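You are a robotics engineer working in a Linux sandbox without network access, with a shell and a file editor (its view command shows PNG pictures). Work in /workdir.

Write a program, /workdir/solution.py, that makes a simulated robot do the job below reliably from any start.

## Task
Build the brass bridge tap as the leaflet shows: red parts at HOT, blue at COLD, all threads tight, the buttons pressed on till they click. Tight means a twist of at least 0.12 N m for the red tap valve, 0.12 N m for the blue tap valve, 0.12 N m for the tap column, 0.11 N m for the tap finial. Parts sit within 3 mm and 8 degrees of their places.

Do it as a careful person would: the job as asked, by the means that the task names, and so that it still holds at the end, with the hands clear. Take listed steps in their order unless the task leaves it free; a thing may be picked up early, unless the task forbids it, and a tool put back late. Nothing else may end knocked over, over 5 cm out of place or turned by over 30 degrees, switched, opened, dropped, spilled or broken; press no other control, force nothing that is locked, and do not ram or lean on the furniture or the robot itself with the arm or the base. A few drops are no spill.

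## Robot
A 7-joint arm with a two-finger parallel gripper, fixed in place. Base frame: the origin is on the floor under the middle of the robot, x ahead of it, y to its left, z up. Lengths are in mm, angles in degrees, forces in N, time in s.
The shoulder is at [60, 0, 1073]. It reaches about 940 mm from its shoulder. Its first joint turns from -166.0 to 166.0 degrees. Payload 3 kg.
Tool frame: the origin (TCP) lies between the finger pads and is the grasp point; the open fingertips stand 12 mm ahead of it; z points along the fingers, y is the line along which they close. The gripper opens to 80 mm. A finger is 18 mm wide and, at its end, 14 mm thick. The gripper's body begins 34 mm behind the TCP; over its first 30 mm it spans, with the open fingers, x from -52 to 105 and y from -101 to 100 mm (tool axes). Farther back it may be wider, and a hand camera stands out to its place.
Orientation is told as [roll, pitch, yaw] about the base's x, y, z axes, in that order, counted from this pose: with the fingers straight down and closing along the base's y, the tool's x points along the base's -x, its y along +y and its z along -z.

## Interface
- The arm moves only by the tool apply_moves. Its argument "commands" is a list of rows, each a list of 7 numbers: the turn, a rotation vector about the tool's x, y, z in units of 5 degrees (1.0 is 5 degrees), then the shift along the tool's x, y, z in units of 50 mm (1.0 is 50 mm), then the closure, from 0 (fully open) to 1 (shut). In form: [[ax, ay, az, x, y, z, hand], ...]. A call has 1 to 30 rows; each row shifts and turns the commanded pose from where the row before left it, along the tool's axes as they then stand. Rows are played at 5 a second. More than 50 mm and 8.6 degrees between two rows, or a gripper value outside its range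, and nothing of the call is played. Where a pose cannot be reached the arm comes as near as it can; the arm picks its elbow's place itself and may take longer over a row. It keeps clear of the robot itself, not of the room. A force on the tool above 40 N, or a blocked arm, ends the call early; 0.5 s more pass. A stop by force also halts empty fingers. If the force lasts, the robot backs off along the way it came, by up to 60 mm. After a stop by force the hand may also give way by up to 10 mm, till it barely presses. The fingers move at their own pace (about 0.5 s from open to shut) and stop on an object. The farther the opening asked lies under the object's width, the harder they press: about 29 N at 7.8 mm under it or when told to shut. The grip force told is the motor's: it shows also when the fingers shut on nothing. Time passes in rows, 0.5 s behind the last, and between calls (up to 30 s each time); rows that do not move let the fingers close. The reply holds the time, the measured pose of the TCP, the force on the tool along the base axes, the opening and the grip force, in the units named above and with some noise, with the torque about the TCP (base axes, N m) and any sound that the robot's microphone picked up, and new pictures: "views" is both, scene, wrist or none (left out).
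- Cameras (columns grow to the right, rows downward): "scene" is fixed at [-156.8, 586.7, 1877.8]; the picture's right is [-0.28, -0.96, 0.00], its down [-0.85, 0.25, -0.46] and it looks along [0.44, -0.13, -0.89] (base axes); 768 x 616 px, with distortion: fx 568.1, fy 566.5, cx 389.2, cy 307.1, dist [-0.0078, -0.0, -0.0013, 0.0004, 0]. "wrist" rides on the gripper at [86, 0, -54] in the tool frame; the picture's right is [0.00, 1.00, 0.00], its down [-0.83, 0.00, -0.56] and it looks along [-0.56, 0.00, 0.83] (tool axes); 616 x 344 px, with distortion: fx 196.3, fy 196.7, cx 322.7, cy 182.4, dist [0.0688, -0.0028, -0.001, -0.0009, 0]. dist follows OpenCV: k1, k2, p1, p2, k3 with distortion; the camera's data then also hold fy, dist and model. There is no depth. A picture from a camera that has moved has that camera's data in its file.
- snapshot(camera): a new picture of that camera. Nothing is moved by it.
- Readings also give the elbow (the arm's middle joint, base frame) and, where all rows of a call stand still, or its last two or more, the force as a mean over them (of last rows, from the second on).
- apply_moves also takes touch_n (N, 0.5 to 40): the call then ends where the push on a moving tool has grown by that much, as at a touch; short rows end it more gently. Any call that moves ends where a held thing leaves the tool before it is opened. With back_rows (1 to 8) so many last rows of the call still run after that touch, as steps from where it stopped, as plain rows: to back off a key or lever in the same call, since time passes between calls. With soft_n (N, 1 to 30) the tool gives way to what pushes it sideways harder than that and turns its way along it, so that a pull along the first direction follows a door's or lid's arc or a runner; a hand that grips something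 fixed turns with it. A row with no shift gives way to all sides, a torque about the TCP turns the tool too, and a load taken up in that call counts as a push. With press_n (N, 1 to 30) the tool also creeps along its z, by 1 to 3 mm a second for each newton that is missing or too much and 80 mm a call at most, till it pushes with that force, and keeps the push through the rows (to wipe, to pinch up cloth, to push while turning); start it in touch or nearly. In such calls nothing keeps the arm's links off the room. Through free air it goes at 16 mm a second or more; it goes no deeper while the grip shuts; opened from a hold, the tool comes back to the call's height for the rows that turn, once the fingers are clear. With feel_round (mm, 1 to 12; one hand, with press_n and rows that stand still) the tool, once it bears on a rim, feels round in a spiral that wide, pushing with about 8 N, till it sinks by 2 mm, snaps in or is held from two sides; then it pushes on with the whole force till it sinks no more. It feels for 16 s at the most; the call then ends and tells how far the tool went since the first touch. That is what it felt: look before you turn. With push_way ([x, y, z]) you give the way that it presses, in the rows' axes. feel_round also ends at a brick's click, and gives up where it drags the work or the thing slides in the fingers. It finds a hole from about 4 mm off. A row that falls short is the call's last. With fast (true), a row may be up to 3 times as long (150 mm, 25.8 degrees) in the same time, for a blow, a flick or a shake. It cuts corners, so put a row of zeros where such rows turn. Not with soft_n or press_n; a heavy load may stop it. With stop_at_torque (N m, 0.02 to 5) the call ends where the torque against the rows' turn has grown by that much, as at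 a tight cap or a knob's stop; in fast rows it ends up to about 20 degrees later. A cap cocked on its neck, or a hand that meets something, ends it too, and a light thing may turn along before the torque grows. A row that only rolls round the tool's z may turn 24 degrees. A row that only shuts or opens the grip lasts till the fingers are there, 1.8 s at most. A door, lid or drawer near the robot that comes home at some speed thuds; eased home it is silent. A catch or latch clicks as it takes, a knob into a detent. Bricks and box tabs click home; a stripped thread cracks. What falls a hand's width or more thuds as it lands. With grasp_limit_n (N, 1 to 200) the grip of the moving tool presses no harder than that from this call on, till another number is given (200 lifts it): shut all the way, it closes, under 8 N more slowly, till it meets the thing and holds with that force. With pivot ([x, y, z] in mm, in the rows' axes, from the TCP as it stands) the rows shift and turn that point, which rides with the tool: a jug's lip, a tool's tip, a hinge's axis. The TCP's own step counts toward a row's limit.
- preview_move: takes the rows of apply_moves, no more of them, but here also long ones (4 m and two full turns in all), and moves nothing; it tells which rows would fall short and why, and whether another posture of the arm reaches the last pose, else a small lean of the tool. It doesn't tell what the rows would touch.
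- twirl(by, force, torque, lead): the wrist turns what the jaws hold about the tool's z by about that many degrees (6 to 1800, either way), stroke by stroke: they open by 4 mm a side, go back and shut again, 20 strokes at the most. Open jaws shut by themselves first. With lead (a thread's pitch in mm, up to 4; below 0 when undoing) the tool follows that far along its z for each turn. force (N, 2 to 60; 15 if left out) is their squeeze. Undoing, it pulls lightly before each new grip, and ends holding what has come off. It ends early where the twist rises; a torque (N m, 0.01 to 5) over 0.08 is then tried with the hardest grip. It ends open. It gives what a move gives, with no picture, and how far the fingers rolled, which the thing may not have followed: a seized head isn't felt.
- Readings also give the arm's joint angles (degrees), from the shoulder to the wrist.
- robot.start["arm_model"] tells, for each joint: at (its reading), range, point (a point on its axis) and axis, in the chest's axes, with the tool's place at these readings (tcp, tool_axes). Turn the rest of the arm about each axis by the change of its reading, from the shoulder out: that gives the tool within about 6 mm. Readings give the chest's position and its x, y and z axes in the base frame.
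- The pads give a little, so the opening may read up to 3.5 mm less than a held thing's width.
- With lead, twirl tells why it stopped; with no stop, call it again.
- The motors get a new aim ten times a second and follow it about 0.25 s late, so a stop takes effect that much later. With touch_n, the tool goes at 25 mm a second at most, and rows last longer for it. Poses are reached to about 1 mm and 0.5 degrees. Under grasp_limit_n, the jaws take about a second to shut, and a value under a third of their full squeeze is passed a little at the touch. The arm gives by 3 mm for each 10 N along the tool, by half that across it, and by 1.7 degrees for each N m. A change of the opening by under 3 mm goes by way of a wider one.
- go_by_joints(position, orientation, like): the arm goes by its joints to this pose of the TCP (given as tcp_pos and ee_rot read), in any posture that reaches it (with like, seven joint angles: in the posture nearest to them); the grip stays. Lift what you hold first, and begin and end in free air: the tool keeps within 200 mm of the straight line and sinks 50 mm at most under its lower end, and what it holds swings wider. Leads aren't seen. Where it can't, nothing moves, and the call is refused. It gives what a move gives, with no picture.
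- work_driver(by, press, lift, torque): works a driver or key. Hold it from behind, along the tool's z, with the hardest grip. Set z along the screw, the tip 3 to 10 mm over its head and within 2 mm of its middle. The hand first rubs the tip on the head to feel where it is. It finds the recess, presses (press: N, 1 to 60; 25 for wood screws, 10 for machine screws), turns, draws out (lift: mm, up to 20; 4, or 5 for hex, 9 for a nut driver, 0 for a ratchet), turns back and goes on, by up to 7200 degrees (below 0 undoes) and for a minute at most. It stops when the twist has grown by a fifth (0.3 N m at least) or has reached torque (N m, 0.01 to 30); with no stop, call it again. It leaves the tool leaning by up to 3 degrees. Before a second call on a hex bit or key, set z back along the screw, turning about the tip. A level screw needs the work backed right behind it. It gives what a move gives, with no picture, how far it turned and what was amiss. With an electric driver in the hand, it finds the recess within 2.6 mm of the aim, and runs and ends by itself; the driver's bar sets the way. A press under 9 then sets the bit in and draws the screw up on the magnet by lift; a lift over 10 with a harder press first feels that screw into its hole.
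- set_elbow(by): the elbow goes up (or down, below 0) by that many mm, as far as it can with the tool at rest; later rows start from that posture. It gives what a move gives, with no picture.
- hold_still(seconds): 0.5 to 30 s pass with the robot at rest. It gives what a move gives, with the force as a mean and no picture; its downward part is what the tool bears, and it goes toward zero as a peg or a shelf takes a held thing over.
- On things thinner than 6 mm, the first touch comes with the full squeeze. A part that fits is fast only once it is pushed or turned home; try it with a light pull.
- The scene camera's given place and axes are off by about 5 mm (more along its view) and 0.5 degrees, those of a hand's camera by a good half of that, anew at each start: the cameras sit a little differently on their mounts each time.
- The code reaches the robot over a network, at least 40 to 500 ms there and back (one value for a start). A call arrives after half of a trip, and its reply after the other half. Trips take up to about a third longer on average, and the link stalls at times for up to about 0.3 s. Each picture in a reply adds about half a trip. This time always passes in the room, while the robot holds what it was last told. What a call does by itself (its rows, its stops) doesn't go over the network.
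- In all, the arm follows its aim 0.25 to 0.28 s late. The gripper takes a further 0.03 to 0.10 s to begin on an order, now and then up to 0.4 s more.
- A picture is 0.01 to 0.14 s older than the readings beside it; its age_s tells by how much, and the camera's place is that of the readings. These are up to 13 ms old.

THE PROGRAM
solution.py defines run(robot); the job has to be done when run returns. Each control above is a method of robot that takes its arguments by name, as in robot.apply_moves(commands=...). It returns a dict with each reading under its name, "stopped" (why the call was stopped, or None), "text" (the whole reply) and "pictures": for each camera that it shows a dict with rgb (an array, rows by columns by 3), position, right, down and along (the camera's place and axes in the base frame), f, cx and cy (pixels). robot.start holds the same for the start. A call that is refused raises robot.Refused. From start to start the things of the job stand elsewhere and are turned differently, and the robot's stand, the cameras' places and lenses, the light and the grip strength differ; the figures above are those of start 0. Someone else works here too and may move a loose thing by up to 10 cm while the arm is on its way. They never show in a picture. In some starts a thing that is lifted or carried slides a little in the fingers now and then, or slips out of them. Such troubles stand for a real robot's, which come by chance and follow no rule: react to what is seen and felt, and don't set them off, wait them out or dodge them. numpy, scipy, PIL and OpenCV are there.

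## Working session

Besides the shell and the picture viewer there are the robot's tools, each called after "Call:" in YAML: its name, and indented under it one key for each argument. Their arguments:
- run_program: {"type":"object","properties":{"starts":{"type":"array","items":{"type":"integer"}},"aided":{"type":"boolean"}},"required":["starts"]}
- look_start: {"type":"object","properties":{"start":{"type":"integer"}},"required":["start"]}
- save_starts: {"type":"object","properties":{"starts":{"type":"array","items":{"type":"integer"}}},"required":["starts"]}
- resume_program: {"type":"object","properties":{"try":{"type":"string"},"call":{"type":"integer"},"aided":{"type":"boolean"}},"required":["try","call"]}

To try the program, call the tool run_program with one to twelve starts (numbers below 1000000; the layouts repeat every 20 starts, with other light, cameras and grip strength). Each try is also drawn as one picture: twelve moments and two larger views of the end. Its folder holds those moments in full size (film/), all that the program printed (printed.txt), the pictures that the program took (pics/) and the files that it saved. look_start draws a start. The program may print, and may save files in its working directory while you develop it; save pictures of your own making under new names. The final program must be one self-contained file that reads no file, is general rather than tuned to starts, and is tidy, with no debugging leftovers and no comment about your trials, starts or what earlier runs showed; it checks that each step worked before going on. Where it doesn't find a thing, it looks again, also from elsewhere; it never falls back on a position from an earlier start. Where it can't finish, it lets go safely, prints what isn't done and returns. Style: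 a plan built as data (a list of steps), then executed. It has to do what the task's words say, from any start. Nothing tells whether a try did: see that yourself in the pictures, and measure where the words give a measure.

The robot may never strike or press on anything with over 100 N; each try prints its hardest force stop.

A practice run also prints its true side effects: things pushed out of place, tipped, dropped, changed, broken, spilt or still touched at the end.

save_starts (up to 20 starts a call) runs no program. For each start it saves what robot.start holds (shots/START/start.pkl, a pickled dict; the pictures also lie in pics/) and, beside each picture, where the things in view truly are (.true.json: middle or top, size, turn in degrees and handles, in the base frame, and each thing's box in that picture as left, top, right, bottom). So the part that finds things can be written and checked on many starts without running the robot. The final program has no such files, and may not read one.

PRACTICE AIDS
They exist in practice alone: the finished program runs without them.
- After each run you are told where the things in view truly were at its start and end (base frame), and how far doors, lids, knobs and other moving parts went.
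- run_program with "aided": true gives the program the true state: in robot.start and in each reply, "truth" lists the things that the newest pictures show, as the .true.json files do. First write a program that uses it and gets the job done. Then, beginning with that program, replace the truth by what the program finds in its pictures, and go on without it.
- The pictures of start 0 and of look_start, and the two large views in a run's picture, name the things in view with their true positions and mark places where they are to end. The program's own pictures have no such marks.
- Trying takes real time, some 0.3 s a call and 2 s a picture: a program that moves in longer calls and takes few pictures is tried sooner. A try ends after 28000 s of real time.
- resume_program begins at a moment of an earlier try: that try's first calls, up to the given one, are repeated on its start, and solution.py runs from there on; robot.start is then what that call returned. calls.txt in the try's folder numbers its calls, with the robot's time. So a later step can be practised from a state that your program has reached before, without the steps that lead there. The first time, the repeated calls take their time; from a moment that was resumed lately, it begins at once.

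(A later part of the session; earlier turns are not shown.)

```bash
cd /workdir; ls; wc -l src/*; cat src/a_head* src/b_geometry* src/c_parts*
```

```text
dev
pics
runs
shots
solution.py
src
src_015
src_016
src_020
start0
tmp
    15 src/a_head.py
   273 src/b_geometry.py
   212 src/c_parts.py
   178 src/d_vision.py
   339 src/e_fit.py
   202 src/f_world.py
   179 src/g_arm.py
   335 src/h_plan.py
   232 src/i_hand.py
   101 src/j_survey.py
   420 src/k_job.py
  2486 total
"""Builds the brass bridge tap."""
import itertools
import re
from collections import Counter
from contextlib import suppress
from dataclasses import dataclass, field
from functools import cached_property

import cv2
import numpy as np
from scipy import ndimage
from scipy.spatial import ConvexHull, cKDTree
from scipy.spatial.transform import Rotation


# ---------------------------------------------------------------- geometry

UP = np.array([0.0, 0.0, 1.0])


def vec(*values):
    return np.array(values, float)


def unit(v):
    v = np.asarray(v, float)
    return v / np.maximum(np.linalg.norm(v, axis=-1, keepdims=True), 1e-9)


def dot(a, b):
    return np.sum(a * b, axis=-1)


def within(distance, point, others):
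    """Which of some other points lie this near a point, seen from above."""
    return [np.linalg.norm((other - point)[:2]) < distance for other in others]


def turn(axis, degrees):
    """Rotation matrix about an axis."""
    return turns(unit(axis) * degrees)


def rot_z(degrees):
    return turn(UP, degrees)


def swing(a, b):
    """Shortest rotation that takes direction a to direction b."""
    axis = np.cross(a, b)
    if np.linalg.norm(axis) < 1e-9:
        axis = np.cross(a, vec(0.6, 0.8, 0.01))
    return turn(axis, angle_between(a, b))


def turns(rotation_vectors):
    return Rotation.from_rotvec(rotation_vectors, degrees=True).as_matrix()


def angle_between(a, b):
    return np.degrees(np.arccos(np.clip(dot(unit(a), unit(b)), -1, 1)))


def wrap(degrees, period=360.0):
    return (degrees + period / 2) % period - period / 2


def heading(v):
    return np.degrees(np.arctan2(v[..., 1], v[..., 0]))


def level(degrees):
    """Horizontal unit vector with this heading."""
    return vec(np.cos(np.radians(degrees)), np.sin(np.radians(degrees)), 0)


def spread_directions(count):
    """Unit vectors spread evenly over the sphere."""
    z = np.linspace(1, -1, count)
    angles = np.arange(count) * np.pi * (3 - np.sqrt(5))
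    ring = np.sqrt(1 - z * z)
    return np.stack([ring * np.cos(angles), ring * np.sin(angles), z], axis=1)


def ramp(values, middle, width):
    """Runs from -1 to 1 as the values pass the middle."""
    return np.clip((values - middle) / width, -1, 1)


class Pose:
    """A rigid placement: position p in mm and rotation matrix R."""

    def __init__(self, p=(0, 0, 0), R=np.eye(3)):
        self.p = np.array(p, float)
        self.R = np.array(R, float)

    def __matmul__(self, other):
        return Pose(self.p + self.R @ other.p, self.R @ other.R)

    def inverse(self):
        return Pose(-self.R.T @ self.p, self.R.T)

    def to_world(self, points):
        return np.asarray(points, float) @ self.R.T + self.p

    def to_local(self, points):
        return (np.asarray(points, float) - self.p) @ self.R

    def moved(self, shift):
        return Pose(self.p + shift, self.R)

    def turned(self, R, about):
        return Pose(about + R @ (self.p - about), R @ self.R)

    def at(self, height):
        """The point on the own z axis at this height."""
        return self.p + height * self.axis

    def angle_to(self, other):
        return np.degrees(Rotation.from_matrix(self.R.T @ other.R).magnitude())

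    @property
    def axis(self):
        return self.R[:, 2]

    @property
    def tilt(self):
        return angle_between(self.axis, UP)

    @property
    def yaw(self):
        return heading(swing(self.axis, UP) @ self.R[:, 0])


# ---------------------------------------------------------------- solids

BRASS, SHADED_BRASS, WHITE, BLACK, RED, BLUE, WALNUT, WOOD = range(8)
SIGHT_LINES = spread_directions(150)


def subdivide(points, spacing):
    """A polyline with extra points, so that no piece is longer than spacing."""
    points = np.asarray(points, float)
    pieces = [np.linspace(a, b, int(np.ceil(np.linalg.norm(b - a) / spacing)), endpoint=False)
              for a, b in zip(points[:-1], points[1:])]
    return np.vstack(pieces + [points[-1:]])


def loft(outline, profile, spacing=2.0):
    """Vertex grid of a closed outline in xy that is scaled along a (scale, z) profile."""
    profile = subdivide(profile, spacing)
    xy = profile[:, None, :1] * outline[None]
    return np.dstack([xy, np.repeat(profile[:, 1:], len(outline), axis=1)])


def circle(count):
    angles = np.arange(count) * 2 * np.pi / count
    return np.stack([np.cos(angles), np.sin(angles)], axis=1)


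def lathe(profile, spacing=2.0):
    """Turned solid; the (radius, z) profile runs up on the outside and down in a bore."""
    widest = max(radius for radius, _ in profile)
    return loft(circle(int(np.clip(widest * 3.5, 24, 56))), profile, spacing)


def hex_prism(profile):
    corners = circle(6)[:, ::-1][::-1] / np.cos(np.pi / 6)
    return loft(subdivide(np.vstack([corners, corners[:1]]), 0.2)[:-1], profile)


def slab(length, width, bottom, top, spacing=4.0):
    """A box round the z axis."""
    corners = vec((1, -1), (1, 1), (-1, 1), (-1, -1), (1, -1)) * (length, width) / 2
    size = max(length, width) / 2
    profile = [(0, bottom), (size, bottom), (size, top), (0, top)]
    return loft(subdivide(corners, spacing)[:-1] / size, profile, spacing)


def tube(path, radius):
    """A round tube along a path in the xz plane, given as (x, z) points."""
    path = np.insert(subdivide(path, 2.0), 1, 0, axis=1)
    side = vec(0, 1, 0)
    normal = np.cross(side, unit(np.gradient(path, axis=0)))
    ring = circle(28) * radius
    return path[:, None] + ring[None, :, :1] * normal[:, None] + ring[None, :, 1:] * side


class Shape:
    """A solid made of (material, vertex grid) skins, ready to yield its contours in a view."""

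    def __init__(self, skins, voxel=0.6):
        edges, faces = zip(*(self._edges_and_faces(grid, material) for material, grid in skins))
        self.mid, self.tangent, self.n1, self.n2, self.crease, self.material = map(
            np.concatenate, zip(*edges))
        self.points, self.normals, self.point_material, self.area = map(np.concatenate, zip(*faces))
        corners = np.vstack([grid.reshape(-1, 3) for _, grid in skins])
        self.low, self.high = corners.min(0), corners.max(0)
        self.centre = (self.low + self.high) / 2
        self.radius = np.linalg.norm(corners - self.centre, axis=1).max()
        self.hull = corners[ConvexHull(corners).vertices]
        self.pieces = [grid[row:row + 5, ::max(1, grid.shape[1] // 60)].reshape(-1, 3)
                       for material, grid in skins if material < WALNUT for row in range(0, len(grid) - 1, 4)]
        self.voxel = voxel
        self.shell = self._voxelise(skins)

    @staticmethod
    def _edges_and_faces(grid, material):
        following = np.roll(grid, -1, axis=1)
        cross = np.cross(following[1:] - grid[:-1], grid[1:] - following[:-1])
        normal = unit(cross)
        centre = (grid[:-1] + grid[1:] + following[:-1] + following[1:]) / 4
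        above = np.concatenate([normal, normal[-1:]])
        below = np.concatenate([normal[:1], normal])
        rings = ((grid + following) / 2, following - grid, below, above)
        ribs = ((grid[:-1] + grid[1:]) / 2, grid[1:] - grid[:-1], np.roll(normal, 1, axis=1), normal)
        mid, tangent, n1, n2 = (np.concatenate([a.reshape(-1, 3), b.reshape(-1, 3)])
                                for a, b in zip(rings, ribs))
        crease = dot(n1, n2) < np.cos(np.radians(33))
        keep = (dot(n1, n2) < 0.99999) & (np.linalg.norm(tangent, axis=1) > 0.2)
        edges = (mid[keep], unit(tangent[keep]), n1[keep], n2[keep], crease[keep],
                 np.full(keep.sum(), material))
        area = np.linalg.norm(cross, axis=-1).ravel() / 2
        return edges, (centre.reshape(-1, 3), normal.reshape(-1, 3), np.full(len(area), material), area)

    def _voxelise(self, skins):
        """Marks a layer of cells just under the surface: enough to stop a ray."""
        shell = np.zeros(((self.high - self.low) / self.voxel).astype(int) + 3, bool)
        for _, grid in skins:
            following = np.roll(grid, -1, axis=1)
            normal = unit(np.cross(following[1:] - grid[:-1], grid[1:] - following[:-1]))
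            for a, b in itertools.product(np.linspace(0.1, 0.9, 5), repeat=2):
                lower = grid[:-1] * (1 - a) + following[:-1] * a
                upper = grid[1:] * (1 - a) + following[1:] * a
                for depth in (1.0, 1.8):
                    inner = lower * (1 - b) + upper * b - normal * depth * self.voxel
                    shell[self._cells(inner, shell.shape)] = True
        shell[[0, -1]] = shell[:, [0, -1]] = shell[:, :, [0, -1]] = False
        return shell

    def _cells(self, points, size):
        cells = np.clip(((points - self.low) / self.voxel + 1).astype(int), 0, np.array(size) - 1)
        return cells[..., 0], cells[..., 1], cells[..., 2]

    def blocks(self, points, eye):
        """Which points this solid hides from the eye; all in the solid's own frame."""
        way = unit(eye - points)
        way[way == 0] = 1e-9
        a, b = (self.low - points) / way, (self.high - points) / way
        enter = np.maximum(np.minimum(a, b).max(1), 0)
        leave = np.minimum(np.maximum(a, b).min(1), np.linalg.norm(eye - points, axis=1))
        hidden = np.zeros(len(points), bool)
        near = np.flatnonzero(leave > enter)
        if len(near):
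            steps = np.arange(0, (leave - enter)[near].max(), 1.3 * self.voxel)
            run = np.minimum(enter[near, None] + steps, leave[near, None])
            samples = points[near, None] + run[..., None] * way[near, None]
            hidden[near] = self.shell[self._cells(samples, self.shell.shape)].any(1)
        return hidden

    def contours(self, eye, limit):
        """Visible outline and crease points with their normals across the line of sight."""
        sight = eye - self.mid
        front1, front2 = dot(self.n1, sight) > 0, dot(self.n2, sight) > 0
        outline = front1 != front2
        index = np.flatnonzero(outline | (front1 & self.crease))
        if len(index) > limit:
            index = index[np.linspace(0, len(index) - 1, limit).astype(int)]
        sight, outward = unit(sight[index]), unit(self.n1[index] + self.n2[index])
        across = unit(np.cross(self.tangent[index], sight))
        across *= np.where(dot(across, outward) < 0, -1, 1)[:, None]
        grazing = unit(outward - dot(outward, sight)[:, None] * sight)
        normal = np.where(self.crease[index, None], across, grazing)
        seen = ~self.blocks(self.mid[index] + outward * self.voxel * 0.7, eye)
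        index = index[seen]
        return self.mid[index], normal[seen], self.material[index], outline[index]

    @cached_property
    def patches(self):
        """Surface samples, their materials and the area that each shows along every sight line."""
        count = int(np.clip(self.radius * 7, 130, 420))
        total = np.cumsum(self.area)
        index = np.searchsorted(total, (np.arange(count) + np.arange(count) * 0.618034 % 1) / count * total[-1])
        points, normals = self.points[index], self.normals[index]
        shown = np.maximum(SIGHT_LINES @ normals.T, 0) * total[-1] / count
        for areas, line in zip(shown, SIGHT_LINES):
            areas[self.blocks(points + normals * self.voxel, line * 1e4)] = 0
        return points.astype(np.float32), self.point_material[index], shown.astype(np.float32)
# ---------------------------------------------------------------- the kit's shapes

POST_SPACING = 85.0
RIM_HEIGHT = 90.0
BASE_SIZE = (270.0, 110.0, 24.0)
LABEL_PLACES = {RED: vec(-85.5, -43, 24), BLUE: vec(85.5, -43, 24)}
BOARD_SIZE = (250.0, 200.0, 12.0)
PEG_PLACE = vec(-80, 70, 12)
BLOCK_SIZE = (150.0, 180.0, 18.0)
LEAFLET_WIDTH = 420.0
SPOUT_PATH = [(14, 16.9), (37, 16.2), (46, 15.6), (52, 16), (57, 17.7), (61.5, 21), (69.9, 31.9),
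              (78.7, 45.1), (84, 52), (89, 56.2), (94, 58.2), (100, 59.3), (114.7, 60.7),
              (120.5, 60), (125.5, 57.8), (130, 54.2), (134, 49.3), (140.5, 37.8), (145, 28)]


def bridge_skins():
    cup = [(16.2, 58), (18.1, 68), (18.1, 90), (9.4, 90), (9.4, 70)]
    post = lathe([(26, 24), (26, 26), (14.8, 31.5), (12.5, 37), (13.4, 46)] + cup)
    return [(BRASS, post - (POST_SPACING, 0, 0)), (BRASS, post + (POST_SPACING, 0, 0)),
            (BRASS, lathe([(0, 45), (7.8, 46), (12.7, 50.5)] + cup)),
            (BRASS, tube([(-72, 56.5), (-13, 56.5)], 8.2)), (BRASS, tube([(13, 56.5), (72, 56.5)], 8.2))]


def body_shape():
    plate = [(WALNUT, slab(BASE_SIZE[0] - 1, BASE_SIZE[1] - 1, 0, BASE_SIZE[2] - 0.5))]
    labels = [(colour, slab(50, 18, -0.4, 0) + place) for colour, place in LABEL_PLACES.items()]
    return Shape(bridge_skins() + plate + labels, voxel=1.2)


def seat_shape():
    return Shape([(WHITE, lathe([(6, 0), (8, 0), (9, 1), (9, 11), (8, 12), (4.6, 12), (4.6, 0), (6, 0)]))])


def valve_shape(colour):
    return Shape([(BRASS, lathe([(0, 0), (7.2, 0), (8.2, 1), (8.2, 9)])),
                  (BRASS, hex_prism([(8, 9), (11, 9), (11, 21), (8, 21)])),
                  (colour, lathe([(8.9, 21), (8.9, 26.8), (4.4, 26.8)])),
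                  (BRASS, lathe([(4.4, 26.8), (4.4, 56.8), (3.6, 57.8), (0, 57.8)]))])


def cover_shape():
    return Shape([(BRASS, lathe([(16, 0), (17.4, 0), (18.1, 1.6), (17.4, 3), (17.4, 12), (17, 16),
                                 (15.7, 20), (13.3, 23.6), (10.6, 25.7), (10.6, 27.2), (4.5, 27.2),
                                 (4.5, 22), (14, 16), (14, 0), (16, 0)]))])


def handle_shape():
    arm = lathe([(3.8, 9), (3.4, 14), (3.7, 18), (5.3, 21), (6, 23.5), (5.3, 26), (3, 28), (0, 28.5)])
    hub = lathe([(4.9, 0), (10.8, 0), (10.8, 15.8), (4.9, 15.8), (4.9, 0)])
    return Shape([(BRASS, hub)] + [
        (BRASS, Pose((0, 0, 8), rot_z(90 * k) @ turn(vec(0, 1, 0), 90)).to_world(arm)) for k in range(4)])


def button_shape(colour):
    return Shape([(colour, lathe([(0, 8), (4.6, 8), (4.6, 3)])),
                  (BRASS, lathe([(4.6, 3), (4.6, 0), (10.4, 0), (10.4, 0.2)])),
                  (SHADED_BRASS, lathe([(10.4, 0.2), (10.4, 4.2), (9.7, 4.2)])),
                  (colour, lathe([(10, 4.2), (10, 11), (9.2, 12.9), (7, 14.5), (3.7, 15.6), (0, 16)]))])


def column_shape():
    return Shape([(BRASS, lathe([(0, 0), (8, 0), (8, 8.8), (16.4, 8.8), (16.4, 12.2), (11.8, 16.4),
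                                 (11.6, 29.7), (13.2, 33.1), (11.4, 37.9), (11.2, 54.1), (14.7, 57.9),
                                 (14.7, 63), (6.1, 63), (6.1, 117.5), (4, 118.3), (3.8, 128),
                                 (0, 128)]))], voxel=0.8)


def seal_shape():
    return Shape([(BLACK, lathe([(10, 0), (13.5, 0), (13.5, 8.4), (6.6, 8.4), (6.6, 0), (10, 0)]))])


def spout_shape():
    hub = lathe([(8, 0), (14.2, 0), (14.2, 2), (16.2, 9.2), (17.6, 18.2), (16.3, 26.8), (14.2, 34),
                 (14.2, 36.4), (8, 36.4), (7, 35.4), (7, 1), (8, 0)])
    nozzle = Pose((145.8, 0, 25), turn(vec(0, 1, 0), -22)).to_world(
        lathe([(0, 0), (9.6, 0), (9.6, 7.5), (7.5, 8.5)]))
    return Shape([(BRASS, hub), (BRASS, tube(SPOUT_PATH, 7.5)), (BRASS, nozzle)], voxel=0.9)


def spout_flank(pose):
    """The spout's own direction that points up once it has fallen onto its lower side."""
    return unit(vec(-0.048, np.copysign(1, pose.R[2, 1]), -0.113))


def finial_shape():
    return Shape([(BRASS, lathe([(4, 9), (4, 0), (12.7, 0), (12.7, 10.6), (8.7, 14.7), (4.5, 18.9),
                                 (5, 21), (7.1, 24.3), (7.9, 27.4), (7.3, 29.7), (5.9, 31.8),
                                 (3.2, 34), (0, 35)]))])


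def board_shape(length, width, height):
    return Shape([(WOOD, slab(length, width, 0, height))], voxel=2.0)


def leaflet_shape():
    """The leaning sheet and its foot, both behind its lower edge on the x axis."""
    sheet = slab(LEAFLET_WIDTH, 307, -2, 0) + (0, 153.5, 0)
    foot = slab(LEAFLET_WIDTH, 170, 0, 2, spacing=10) + (0, 88, 0)
    return Shape([(WHITE, sheet @ turn(vec(1, 0, 0), 60).T), (WHITE, foot)], voxel=3.0)


@dataclass
class Grip:
    """A band for the pads to close across: its ends, its width, and the room that they need round it."""
    start: np.ndarray
    end: np.ndarray
    width: float
    flats: tuple = ()
    clear_width: float = 0.0

    @property
    def middle(self):
        return (self.start + self.end) / 2

    def covered(self, tool):
        """How many mm of the band lie between the pads."""
        x, _, z = tool.to_local(np.linspace(self.start, self.end, 24)).T
        return np.mean((np.abs(x) < 8) & (z > -8) & (z < 11.8)) * np.linalg.norm(self.end - self.start)


def band(bottom, top, width, **details):
    return Grip(bottom * UP, top * UP, width, **details)


@dataclass(eq=False)
class Kind:
    """What is known of a sort of thing.

    Its colours give it away in pictures, near its height anchor. It looks the same after a turn by
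    period (0: by any turn), and also upside down if it flips. Let go, it rights itself from a
    tilt of up to steady. For fitting it is held by its first grip with the TCP at held_at.
    """
    name: str
    shape: Shape
    count: int = 1
    colours: tuple = (BRASS,)
    anchor: float = 0.0
    period: float = 0.0
    flips: bool = False
    steady: float = 0.0
    held_at: np.ndarray = None
    grips: list = ()
    rest: np.ndarray = field(default_factory=lambda: np.eye(3))

    @property
    def topples(self):
        return self.steady < 20


def valve_kind(name, colour):
    return Kind(name, valve_shape(colour), 1, (colour, BRASS), 24, period=60, steady=6, held_at=27.5 * UP,
                grips=[band(9, 21, 22, flats=range(0, 360, 60), clear_width=26), band(9, 21, 24),
                       band(32, 52, 8.8, clear_width=16)])


def button_kind(name, colour):
    return Kind(name, button_shape(colour), 1, (colour, BRASS), 10, steady=30, held_at=15 * UP, grips=[band(0, 11, 21.4)])


SEAT = Kind("seat", seat_shape(), 2, (WHITE,), 6, flips=True, steady=30, held_at=17 * UP, grips=[band(1, 11, 18)])
RED_VALVE, BLUE_VALVE = valve_kind("red valve", RED), valve_kind("blue valve", BLUE)
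COVER = Kind("cover", cover_shape(), 2, (BRASS,), 13, steady=35, held_at=19.5 * UP, grips=[band(1, 16, 35)])
HANDLE = Kind("handle", handle_shape(), 2, (BRASS,), 8, period=90, flips=True, steady=45, held_at=15 * UP,
              grips=[band(3, 13, 27, flats=range(45, 360, 90), clear_width=44)])
BUTTONS = RED_BUTTON, BLUE_BUTTON = button_kind("red button", RED), button_kind("blue button", BLUE)
COLUMN = Kind("column", column_shape(), 1, (BRASS,), 30, steady=3, held_at=99 * UP,
              grips=[band(88, 110, 12.2), band(68, 88, 12.2), band(39, 53, 23)])
SEAL = Kind("seal", seal_shape(), 2, (BLACK,), 4.3, flips=True, steady=45, held_at=14.5 * UP,
            grips=[band(0, 8.6, 27.6)])
SPOUT = Kind("spout", spout_shape(), 1, (BRASS,), 18, period=360, steady=4, held_at=vec(70, 0, 37.5),
             grips=[Grip(vec(63, 0, 22), vec(77, 0, 42), 15), Grip(vec(28, 0, 16.3), vec(48, 0, 16), 15)],
             rest=turn(vec(0, 1, 0), 10))
SPOUT_HUB = band(28, 36.4, 32, flats=(-20, 0, 20, 160, 180, 200))
FINIAL = Kind("finial", finial_shape(), 1, (BRASS,), 10, steady=28, held_at=15 * UP, grips=[band(0, 10.6, 25.4)])
PARTS = [SEAT, RED_VALVE, BLUE_VALVE, COVER, HANDLE, RED_BUTTON, BLUE_BUTTON, COLUMN, SEAL, SPOUT, FINIAL]

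BODY = Kind("body", body_shape(), period=360)
BRIDGE = Shape(bridge_skins(), voxel=1.2)
LEAFLET = Kind("leaflet", leaflet_shape(), period=360)
BOARD = Kind("parts board", board_shape(*BOARD_SIZE), period=180)
BLOCK = Kind("parts block", board_shape(*BLOCK_SIZE), period=180)
PEG = Kind("peg", Shape([(WOOD, lathe([(6, 0), (6, 28), (0, 28)]))]))


@dataclass(eq=False)
class Thing:
    kind: Kind
    pose: Pose
    clarity: float = 0.5

    @property
    def shape(self):
        return self.kind.shape

    @property
    def centre(self):
        return self.pose.to_world(self.shape.centre)

    @property
    def surface(self):
        return self.pose.to_world(self.shape.points)

    def rested(self, top, height):
        """The same thing with one of its own directions turned up, and its lowest point at a height."""
        pose = self.pose.turned(swing(self.pose.R @ top, UP), self.centre)
        return Thing(self.kind, pose.moved((height - pose.to_world(self.shape.hull)[:, 2].min()) * UP))

    def near(self, point, distance):
        return np.linalg.norm(self.centre - point) < self.shape.radius + distance

    def hides(self, points, eye):
        return self.shape.blocks(self.pose.to_local(points), self.pose.to_local(eye))
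```

```bash
cd /workdir; cat src/g_arm*
```

```text
# ---------------------------------------------------------------- the arm

DOWNWARD = np.diag([-1.0, 1.0, -1.0])
OPEN_WIDE = 80.0
STRETCHED_ELBOW = 28.0
CAMERA_PLACE = vec(86, 0, -54)


def tool_axes(yaw, lean=0.0):
    """Fingers down, turned by yaw; a positive lean swings them away from the camera's side."""
    return rot_z(yaw) @ turn(vec(0, 1, 0), -lean) @ DOWNWARD


class Kinematics:
    """The arm's joints as robot.start describes them, for judging poses before going there."""

    def __init__(self, start):
        model = start["arm_model"]
        chest = Pose(start["chest position"], np.array(start["chest axes"]).T)
        self.rest = np.array(model["at"], float)
        self.limits = np.array(model["range"], float)
        self.points = chest.to_world(model["point"])
        self.axes = unit(np.array(model["axis"]) @ chest.R.T)
        self.tool = chest @ Pose(model["tcp"], np.array(model["tool_axes"]).T)
        self.shoulder = self.points[0]

    def bearing(self, point):
        return heading(point - self.shoulder)

    def distance(self, point):
        return np.linalg.norm((point - self.shoulder)[..., :2], axis=-1)

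    def facing(self, point, twist, outward=0.0, lean=0.0):
        """Tool axes over a point: twisted from the outward direction, and tipped to point outward."""
        bearing = self.bearing(point)
        return turn(np.cross(level(bearing), UP), outward) @ tool_axes(bearing + twist, lean)

    def leans_and_twists(self, poses):
        """Splits tool poses into leans (rotation vectors) and the wrist's twists from outward."""
        axes = np.array([pose.R for pose in poses])
        leans = unit(np.cross(-UP, axes[:, :, 2])) * np.radians(angle_between(axes[:, :, 2], -UP))[:, None]
        yaws = heading(-Rotation.from_rotvec(-leans).apply(axes[:, :, 0]))
        return leans, wrap(yaws - self.bearing(np.array([pose.p for pose in poses])) - 45) + 45

    def between(self, a, b, shares):
        """Poses on the straight way from a to b, with the wrist kept off its end stop."""
        (lean_a, lean_b), (twist_a, twist_b) = self.leans_and_twists([a, b])
        shares = np.asarray(shares, float)[:, None]
        yaws = self.bearing(a.p) + twist_a + shares * (wrap(self.bearing(b.p) - self.bearing(a.p)) + twist_b - twist_a)
        axes = Rotation.from_rotvec(lean_a + (lean_b - lean_a) * shares).as_matrix() @ turns(yaws * UP) @ DOWNWARD
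        return [Pose(p, R) for p, R in zip(a.p + (b.p - a.p) * shares, axes)]

    def span(self, a, b):
        """Length in mm and turn in degrees of the way from a to b."""
        poses = self.between(a, b, np.linspace(0, 1, 5))
        return np.linalg.norm(b.p - a.p), sum(p.angle_to(q) for p, q in zip(poses[:-1], poses[1:]))

    def forward(self, joints):
        R = np.tile(np.eye(3), (len(joints), 1, 1))
        shift = np.zeros((len(joints), 3))
        points, axes = [], []
        for point, axis, angles in zip(self.points, self.axes, (joints - self.rest).T):
            points.append(R @ point + shift)
            axes.append(R @ axis)
            R = R @ Rotation.from_rotvec(angles[:, None] * axis, degrees=True).as_matrix()
            shift = points[-1] - R @ point
        return R @ self.tool.p + shift, R @ self.tool.R, np.stack(points, 1), np.stack(axes, 1)

    def solve(self, poses):
        """With the elbow up: the tightest joint's spare travel in degrees, the joints' angles and their places."""
        want_p, want_R = np.array([p.p for p in poses]), np.array([p.R for p in poses])
        joints = np.tile(vec(0, 15, 0, 95, 0, 70, 0), (len(poses), 1))
        joints[:, 0], joints[:, 6] = self.bearing(want_p), -self.leans_and_twists(poses)[1]
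        moving = [0, 1, 3, 4, 5, 6]
        for _ in range(22):
            p, R, points, axes = self.forward(joints)
            twist = Rotation.from_matrix(want_R @ R.transpose(0, 2, 1)).as_rotvec()
            error = np.hstack([want_p - p, twist * 300])
            jacobian = np.dstack([np.cross(axes, p[:, None] - points), axes * 300])[:, moving]
            normal = jacobian @ jacobian.transpose(0, 2, 1) + 100 * np.eye(6)
            step = np.degrees(np.linalg.solve(normal, jacobian @ error[..., None]))[..., 0]
            joints[:, moving] += step / np.maximum(np.abs(step).max(1, keepdims=True) / 20, 1)
            joints[:, 3] = np.maximum(joints[:, 3], STRETCHED_ELBOW)
        spare = np.minimum(joints - self.limits[:, 0], self.limits[:, 1] - joints)
        spare[:, 3] = np.minimum(spare[:, 3], joints[:, 3] - STRETCHED_ELBOW)
        spare[:, 5] = np.minimum(spare[:, 5], joints[:, 5])
        return np.where(np.linalg.norm(error, axis=1) < 2, spare.min(1), -1.0), joints, points


class Setback(Exception):
    """Something did not work out, and is worth another try."""


class Impasse(Exception):
    """The job cannot be taken any further."""


class Arm:
    """Moves the tool along poses, and keeps the newest readings and the sounds heard."""

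    def __init__(self, robot):
        self.robot = robot
        self.kinematics = Kinematics(robot.start)
        self.camera = Camera()
        self.heard = set()
        self._take(robot.start)
        self.width = OPEN_WIDE

    def _take(self, reply):
        self.reply = reply
        turned = Rotation.from_euler("xyz", reply["ee_rot"], degrees=True).as_matrix()
        self.pose = Pose(reply["tcp_pos"], turned @ DOWNWARD)
        self.opening = reply["gripper_width"]
        self.stopped = reply["stopped"] or ""
        for line in reply["text"].splitlines():
            if line.startswith("heard:"):
                self.heard.update(line.replace(",", " ").split()[1:])

    def call(self, name, **arguments):
        try:
            self._take(getattr(self.robot, name)(**arguments))
        except self.robot.Refused as refusal:
            raise Setback(f"{name} was refused: {refusal}") from refusal

    def play(self, poses, rest=0, **options):
        """Sends one row a pose and then resting rows; tells whether all of them were played."""
        closure = float(np.clip(1 - self.width / OPEN_WIDE, 0, 1))
        rows = []
        for before, after in zip([self.pose, *poses], poses):
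            step = before.inverse() @ after
            spin = Rotation.from_matrix(step.R).as_rotvec(degrees=True)
            rows.append(np.round([*spin / 5, *step.p / 50, closure], 6).tolist())
        rows += [[0.0] * 6 + [closure]] * rest
        for first in range(0, len(rows), 30):
            self.call("apply_moves", commands=rows[first:first + 30], **options)
            if self.stopped or "out of reach" in self.reply["text"]:
                return False
        return True

    def go(self, *waypoints, pace=42.0, rest=0, **options):
        """Goes through the waypoints at pace mm a row at most, easing out of and into rest."""
        path = [self.pose, *waypoints]
        legs = [self.kinematics.span(a, b) for a, b in zip(path[:-1], path[1:])]
        marks = np.cumsum([0] + [max(length / pace, angle / 7.0, 1e-6) for length, angle in legs])
        eased = marks[-1] > 1.5
        strides = np.ones(int(np.ceil(marks[-1] + eased)))
        strides[[0, -1]] = 0.5
        stations = np.interp(np.cumsum(strides) / strides.sum() * marks[-1], marks, np.arange(len(path)))
        legs = np.minimum(stations.astype(int), len(waypoints) - 1)
        poses = [self.kinematics.between(path[leg], path[leg + 1], [station - leg])[0]
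                 for leg, station in zip(legs, stations)]
        return self.play(poses, rest, **options)

    @property
    def wound_up(self):
        """Whether the upper arm has rolled far from the elbow-up posture that the planning counts on."""
        return abs(self.reply["joint angles"][2]) > 45

    def go_by_joints(self, goal):
        angles = Rotation.from_matrix(goal.R @ DOWNWARD.T).as_euler("xyz", degrees=True)
        self.call("go_by_joints", position=goal.p.tolist(), orientation=angles.tolist(),
                  like=self.kinematics.solve([goal])[1][0].tolist())

    def settle(self, goal, within=0.55, tries=3):
        """Corrects what the joints' friction has left of a move."""
        for _ in range(tries):
            if np.linalg.norm((goal.p - self.pose.p) * (1, 1, 0.4)) < within and self.pose.angle_to(goal) < 0.5:
                return
            self.go(goal, pace=5, rest=1)

    def grip(self, width, **options):
        self.width = width
        self.play([], rest=2, **options)

    def look(self):
        return View(self.robot.snapshot(camera="wrist")["pictures"]["wrist"], self.camera, self.pose, self.opening)

    def overview(self):
        return View(self.robot.snapshot(camera="scene")["pictures"]["scene"], Camera())
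```

```bash
cd /workdir; cat src/h_plan*
```

```text
# ---------------------------------------------------------------- keeping clear

FINGERTIP = 12.3


def box_points(xs, ys, zs, spacing):
    """Points on the faces of a box that is given by its range along each axis."""
    ticks = [np.linspace(low, high, int(np.ceil((high - low) / spacing)) + 1) for low, high in (xs, ys, zs)]
    points = np.array(list(itertools.product(*ticks)))
    return points[np.any((points == points.min(0)) | (points == points.max(0)), axis=1)]


def finger_points(inner, outer):
    """The room that the fingers take while their gap changes between two widths."""
    points = box_points((0, 4), (0, 6), (0, 8), 1) * (4.75, 1 / 6, -5.8) + (-9.5, 0, FINGERTIP)
    thickness = np.clip(10 - 0.55 * points[:, 2], 14.5, 28)
    points[:, 1] = inner / 2 + points[:, 1] * ((outer - inner) / 2 + thickness)
    return np.vstack([points, points * (1, -1, 1)])


HAND_POINTS = np.vstack([box_points((-31, 31), (-101, 101), (-108, -34), 13),
                         box_points((-53, -31), (-26, 26), (-104, -42), 13),
                         box_points((31, 70), (-18, 18), (-110, -72), 13),
                         box_points((70, 105), (-18, 18), (-95, -48), 13),
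                         box_points((-50, 50), (-50, 50), (-240, -108), 25)])
HAND_REACH = 108.0


class Relief:
    """The heights of things as seen from above, each widened by a margin on demand."""

    def __init__(self, things, floor, middle):
        self.grid = Grid(middle, 720, 1.5)
        self.heights = np.full((self.grid.count, self.grid.count), floor, np.float32)
        for thing in things:
            points = thing.surface.astype(np.float32)
            np.maximum.at(self.heights, self.grid.index(points), points[:, 2])
        self.widened = {}

    def widen(self, margin):
        if margin not in self.widened:
            size = 2 * round(margin / self.grid.cell) + 1
            brush = cv2.getStructuringElement(cv2.MORPH_ELLIPSE if 3 < size < 20 else cv2.MORPH_RECT, (size, size))
            self.widened[margin] = cv2.dilate(self.heights, brush)
        return self.widened[margin]

    def under(self, points, margin):
        return self.widen(margin)[self.grid.index(points)]

    def room(self, points, height=None):
        """Level distances from points to the nearest thing over a height, or else to any step."""
        closed = self.widen(3)
        plain = self.widen(4.5) - closed < 2 if height is None else closed <= height
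        distances = cv2.distanceTransform(plain.astype(np.uint8), cv2.DIST_L2, 5)
        return distances[self.grid.index(points)] * self.grid.cell + 3

    def clearance(self, poses, points, margin):
        """For each pose, the least height over the relief of some points that ride with it."""
        points = points.astype(np.float32)
        gaps = [np.zeros(0)]
        for first in range(0, len(poses), 200):
            batch = poses[first:first + 200]
            placed = (points @ np.array([pose.R.T for pose in batch], np.float32)
                      + np.array([pose.p for pose in batch], np.float32)[:, None])
            gaps.append((placed[..., 2] - self.under(placed, margin)).min(1))
        return np.concatenate(gaps)


# ---------------------------------------------------------------- planning

NOT_UPRIGHT = 30.0


@dataclass
class Grasp:
    """The tool's pose in a part's frame, the width held, and the opening to come down with.

    A grasp that cannot lift its part has a slide: how far to draw it along the table.
    """
    tool: Pose
    width: float
    opening: float
    cost: float = 0.0
    slide: np.ndarray = None


def cheapest_first(options, costs):
    return [options[i] for i in np.argsort(costs, kind="stable")]


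def grip_axes(grip, pitches):
    """Tool axes in the part's frame for closing on a grip; at pitch 0 they point down its axis."""
    frame = swing(UP, grip.end - grip.start)
    leaning = [tool_axes(-90, pitch) for pitch in pitches]
    return [spun @ R for spun in (frame @ rot_z(angle) for angle in grip.flats or range(0, 360, 15)) for R in leaning]


def fitting_tools(thing, either_way=False):
    """Tool poses in a part's frame by which it can be fitted.

    One way round, the camera sees the hub of a standing spout. A spout that lies flat is gripped aslant.
    """
    kind, grip, flank = thing.kind, thing.kind.grips[0], spout_flank(thing.pose)
    if kind is not SPOUT:
        return [Pose(kind.held_at, R) for R in grip_axes(grip, [0])]
    if angle_between(thing.pose.R[2], flank) > 1:
        return [Pose(kind.held_at, tool_axes(yaw)) for yaw in (0, 180)[:1 + either_way]]
    side, along = np.round(flank), unit(grip.end - grip.start)
    across = np.column_stack([-along, np.cross(side, along), -side])
    return [Pose(grip.middle + 5 * side, across @ turn(vec(0, 1, 0), 32))]


def fits_in_hand(points, width, opening):
    """Whether a part, given in the tool's frame, stays off the palm and lets the pads close."""
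    x, y, z = points.T
    on_palm = (z < -31.5) & (x > -56) & (x < 34) | (z < -45)
    in_the_way = (np.abs(x) < 8) & (z < FINGERTIP) & (np.abs(y) > width / 2 + 2) & (np.abs(y) < opening / 2 + 30)
    return not (on_palm | in_the_way).any()


def ways_down(kind, held, width):
    """The ways to set down a part that has this pose in the tool's frame, the best first.

    Each has a cost, the tool's direction that then points down, and the TCP's height over the table.
    """
    top = held.R @ kind.rest[2]
    if kind.flips and top[2] > 0:
        top = -top
    angles = np.radians(np.arange(-80, 81, 4))
    downs = np.vstack([-top, np.stack([np.sin(angles), 0 * angles, np.cos(angles)], axis=1)])
    corners = vec((31, 101, -34), (-53, 26, -42), (105, 18, -48), (-31, 101, -34), (-50, 50, -108))
    tips = vec((9.5, width / 2 + 21, FINGERTIP), (-9.5, width / 2 + 21, FINGERTIP))
    sideways = np.column_stack([downs[:, 0], np.abs(downs[:, 1]), downs[:, 2]])
    hand = np.maximum((sideways @ corners.T).max(1) + 6, (sideways @ tips.T).max(1) + 1.5)
    part = (downs @ held.to_world(kind.shape.hull).T).max(1)
    drop, tilt = np.maximum(hand - part, 0), angle_between(-downs, top)
    upright = tilt < kind.steady
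    costs = (np.where(upright, 12 * (tilt / kind.steady) ** 2, NOT_UPRIGHT + np.abs(tilt - 90 * kind.topples) / 3)
             + np.where(drop < np.where(upright, kind.steady / 6, 6), 1.5 * drop, 500)
             + (angle_between(downs, UP) / 35) ** 2)
    return cheapest_first(list(zip(costs, downs, np.maximum(hand, part))), costs)


class Planner:
    """Finds tool poses that the arm can reach and that keep it clear of what is on the table."""

    def __init__(self, kinematics, world):
        self.kinematics, self.world = kinematics, world
        self.barred = []

    def relief(self, without=(), extra=()):
        things = [thing for thing in self.world.things if thing not in without] + list(extra)
        return Relief(things, self.world.floor, self.world.body.pose.p)

    def reachable(self, poses, relief):
        """Which poses the arm reaches with travel to spare and its forearm over the relief."""
        spare, _, joints = self.kinematics.solve(poses)
        forearm = np.linspace(joints[:, 3], joints[:, 5], 7, axis=1)
        barred = [any(np.linalg.norm(pose.p - other.p) < 50 and pose.angle_to(other) < 25 for other in self.barred)
                  for pose in poses]
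        return (spare > 5) & ((forearm[..., 2] - relief.under(forearm, 50)).min(1) > 70) & np.logical_not(barred)

    def first_reachable(self, options, poses_of, relief):
        """The first of some options all of whose poses are reachable, or None."""
        for first in range(0, len(options), 40):
            batch = options[first:first + 40]
            fine = self.reachable([pose for option in batch for pose in poses_of(option)], relief)
            fine = fine.reshape(len(batch), -1).all(1)
            if fine.any():
                return batch[fine.argmax()]
        return None

    def efforts(self, start, goals):
        """About how many seconds it takes to get from a pose to each of some others."""
        leans, twists = self.kinematics.leans_and_twists([start, *goals])
        angles = np.hypot(twists - twists[0], np.degrees(np.linalg.norm(leans - leans[0], axis=1)))
        return np.maximum(angles[1:] / 35, [np.linalg.norm(goal.p - start.p) / 200 for goal in goals])

    def route(self, start, goal, openings, held=None):
        """Poses from straight over the start to straight over the goal that pass above everything."""
        length, angle = self.kinematics.span(start, goal)
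        rows = max(length / 42, angle / 7)
        shares = np.linspace(0, 1, int(3 * rows) + 2)
        poses = self.kinematics.between(start, goal, shares)
        for pose in poses[1:-1]:
            pose.p += level(self.kinematics.bearing(pose.p)) * max(0, 310 - self.kinematics.distance(pose.p))
        points = np.vstack([HAND_POINTS, finger_points(*openings)] + ([held.surface[::7]] if held else []))
        lift = np.maximum(16 - self.relief().clearance(poses, points, 13), 0)
        apart = np.maximum(np.abs(shares[:, None] - shares) * rows - 0.6, 0)
        lift = np.maximum((lift - 35 * apart).max(1), 0)
        return [pose.moved(height * UP) for pose, height in zip(poses, lift)]

    def vantage(self, place, distance, near, unlike=()):
        """A handy pose from which the hand camera sees a place, and from another side than before."""
        relief = self.relief()
        axes = [near.R] + [self.kinematics.facing(place, twist, outward)
                           for twist in range(-90, 200, 30) for outward in (0, 20, 40)]
        rays = unit(vec((-0.45, 0, 1), (-0.45, 0.55, 1), (-0.45, -0.55, 1), (-0.27, 0, 1), (-0.8, 0, 1)))
        poses, costs = [], []
        for R, ray, stretch in itertools.product(axes, rays, (1, 1.3, 1.7)):
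            sight = R @ ray
            if sight[2] < -0.6:
                line = place - sight * np.arange(35, stretch * distance, 8)[:, None]
                hidden = np.any(line[:, 2] < relief.under(line, 7))
                alike = sum(max(0, 42 - angle_between(sight, place - pose.to_world(CAMERA_PLACE))) for pose in unlike)
                poses.append(Pose(place - sight * stretch * distance - R @ CAMERA_PLACE, R))
                costs.append(8 * hidden + alike / 4 + 12 * (stretch - 1))
        poses = cheapest_first(poses, costs + self.efforts(near, poses))
        return self.first_reachable(self.in_free_air(poses, relief), lambda pose: [pose], relief)

    def in_free_air(self, poses, relief):
        points = np.vstack([HAND_POINTS, finger_points(OPEN_WIDE, OPEN_WIDE)])
        return list(itertools.compress(poses, relief.clearance(poses, points, 13) > 18))

    def clear_grasps(self, thing, grip, tools, relief, most_lift):
        """Grasps from tool poses in a part's frame, each raised till it touches nothing else."""
        up = thing.pose.R[2]
        tools = [tool for tool in tools if up @ tool.axis < -0.35 and abs(up @ tool.R[:, 1]) < 0.6]
        poses = [thing.pose @ tool for tool in tools]
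        palm = relief.clearance(poses, HAND_POINTS, 7) - 4
        grasps = []
        for play, margin, cost in ((14, 4.5, 0), (9, 3, 3), (5, 1.5, 10)):
            opening = max(grip.width, grip.clear_width) + play
            fingers = relief.clearance(poses, finger_points(grip.width + 2 * margin, opening), margin) - 1.5
            lifts = np.maximum(-np.minimum(palm, fingers), 0)
            for i in np.flatnonzero(lifts < most_lift):
                tool = tools[i].moved(lifts[i] * up)
                covered = grip.covered(tool)
                if covered > 3 and fits_in_hand(tool.to_local(thing.shape.points[::5]), grip.width, opening):
                    grasps.append(Grasp(tool, grip.width, opening, cost + 1.5 * max(8 - covered, 0)))
        return grasps

    def best_grasp(self, thing, grasps, near, relief):
        def poses(grasp):
            return [thing.pose @ grasp.tool, (thing.pose @ grasp.tool).moved(50 * UP)]
        efforts = self.efforts(near, [thing.pose @ grasp.tool for grasp in grasps])
        return self.first_reachable(cheapest_first(grasps, efforts + [grasp.cost for grasp in grasps]), poses, relief)

    def fitting_grasp(self, thing, near, relief, either_way=True, places=()):
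        """A grasp by which a part can be fitted; places are poses that it must then be able to take."""
        grasps = self.clear_grasps(thing, thing.kind.grips[0], fitting_tools(thing, either_way), relief, 2.0)
        if places:
            grasps = [grasp for grasp in grasps
                      if self.reachable([place @ grasp.tool for place in places], relief).all()]
        return self.best_grasp(thing, grasps, near, relief)

    def shifting_grasp(self, thing, near, relief):
        """A grasp by which a part can be set down elsewhere, as nearly upright as may be."""
        best = None
        for aside in (0, 3.5, 7):
            grasps = [best] if best else []
            for rank, grip in enumerate(thing.kind.grips):
                tools = [Pose(grip.middle - R @ vec(x, 0, depth), R)
                         for R in grip_axes(grip, range(-180, 180, 8)) for x in {-aside, aside} for depth in (1, 6)]
                for grasp in self.clear_grasps(thing, grip, tools, relief, 16):
                    pose = thing.pose @ grasp.tool
                    grasp.cost += (ways_down(thing.kind, grasp.tool.inverse(), grip.width)[0][0] + rank + aside / 3
                                   + (angle_between(pose.axis, -UP) / 35) ** 2 + 25 * pose.R[2, 1] ** 2)
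                    grasps += [grasp] * int(grasp.cost < 400)
            best = self.best_grasp(thing, grasps, near, relief)
            if best and best.cost < 10:
                break
        return best

    def sliding_grasp(self, spout, near, relief):
        """A grasp on the spout's hub, with the shortest clear way to where the spout can be lifted."""
        tools = [Pose(SPOUT_HUB.middle - R[:, 2], R) for R in grip_axes(SPOUT_HUB, (-10, 0, 10))]
        grasp = self.best_grasp(spout, self.clear_grasps(spout, SPOUT_HUB, tools, relief, 16), near, relief)
        if not grasp:
            return None
        tool, slides = spout.pose @ grasp.tool, []
        hand = np.vstack([HAND_POINTS, finger_points(grasp.width, grasp.opening)])
        for way in range(0, 360, 4):
            line = np.arange(24, 260, 12)[:, None] * level(way)
            clear = ((relief.clearance([spout.pose.moved(slide) for slide in line], SPOUT.shape.points[::11], 4.5) > -3)
                     & (relief.clearance([tool.moved(slide) for slide in line], hand, 4.5) > 1))
            slides += list(line[np.cumprod(clear) > 0])
        known_table = cKDTree(self.world.bare_spots)
        for slide in sorted(slides, key=np.linalg.norm):
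            ends = [Thing(SPOUT, spout.pose.moved(slide - unit(slide) * short)) for short in (12, 0)]
            if (known_table.query(ends[1].centre)[0] < 70 and all(self.fitting_grasp(end, near, relief) for end in ends)
                    and self.reachable([tool.moved(slide)], relief)[0]):
                return Grasp(grasp.tool, grasp.width, grasp.opening, slide=slide)
        return None

    def moving_grasp(self, thing, near, relief):
        """The best grasp of any sort by which to get a part away from where it is."""
        return (self.fitting_grasp(thing, near, relief) or self.shifting_grasp(thing, near, relief)
                or (self.sliding_grasp(thing, near, relief) if thing.kind is SPOUT else None))

    def free_spots(self, kind, near, relief, shunned):
        """Bare places on the table within easy reach, the handiest first, with a cost for each."""
        spots, floor = self.world.bare_spots, self.world.floor
        distances = self.kinematics.distance(spots)
        room = relief.room(spots) * (np.abs(relief.under(spots, 3) - spots[:, 2]) < 1.5)
        costs = (np.linalg.norm(spots - near.p, axis=1) / 100 + np.maximum(np.abs(distances - 550) - 110, 0) / 8
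                 + np.maximum(kind.shape.radius + 35 - room, 0) / 3
                 + np.maximum(HAND_REACH + 25 - relief.room(spots, floor + 50), 0) / 8)
        for other in self.world.loose if kind.topples else []:
            costs += np.maximum(HAND_REACH + 25 - np.linalg.norm(spots - other.centre, axis=1), 0) / 15
        for other in shunned:
            costs += np.maximum(HAND_REACH + 60 - np.linalg.norm(spots - other.centre, axis=1), 0) / 4
        order = [i for i in np.argsort(costs) if room[i] > min(kind.shape.radius, 30) + 12][:60]
        return spots[order], costs[order]

    def next_tool(self, held, tool, upright):
        """The pose in which the hand will take up again what it sets down, counted from the tool's."""
        thing, kind = Thing(held.kind, tool @ held.pose), held.kind
        floor = thing.surface[:, 2].min()
        if upright or kind is SPOUT:
            thing = thing.rested(kind.rest[2] if upright else spout_flank(thing.pose), floor)
            return tool.inverse() @ min((thing.pose @ grasp for grasp in fitting_tools(thing)), key=tool.angle_to)
        grasp = kind.topples and self.shifting_grasp(thing, tool, Relief([], floor, thing.centre))
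        return tool.inverse() @ thing.pose @ grasp.tool if grasp else Pose()

    def putting_pose(self, held, width, near, reserved, shunned=()):
        """Where the tool sets the held part down on a free spot, away from things yet to come."""
        relief = self.relief(extra=reserved)
        spots, spot_costs = self.free_spots(held.kind, near, relief, shunned)
        for cost, down, height in ways_down(held.kind, held.pose, width)[:12:2]:
            axes = turns(np.outer(range(0, 360, 20), UP)) @ swing(DOWNWARD @ down, -UP) @ DOWNWARD
            poses = [Pose(spot - (R @ held.centre) * (1, 1, 0) + height * UP, R) for spot in spots for R in axes]
            costs = np.repeat(spot_costs, len(axes)) + self.efforts(near, poses)
            under = relief.under(np.array([pose.to_world(held.surface[::9]) for pose in poses]), 7)
            fine = ((np.abs(under - np.repeat(spots[:, 2:], len(axes), axis=0)).max(1) < 1.5)
                    & (relief.clearance(poses, HAND_POINTS, 7) > 4)
                    & (relief.clearance(poses, finger_points(width, width + 12), 4.5) > 1))
            again = self.next_tool(held, poses[costs.argmin()], cost < NOT_UPRIGHT)
            tools = [pose @ again for pose in poses]
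            costs += 40 * ((relief.clearance(tools, HAND_POINTS, 10) < 3.5) | ~self.reachable(tools, relief))
            poses = cheapest_first(list(itertools.compress(poses, fine)), costs[fine])
            pose = self.first_reachable(poses, lambda pose: [pose, pose.moved(50 * UP)], relief)
            if pose:
                return pose
        return None
```

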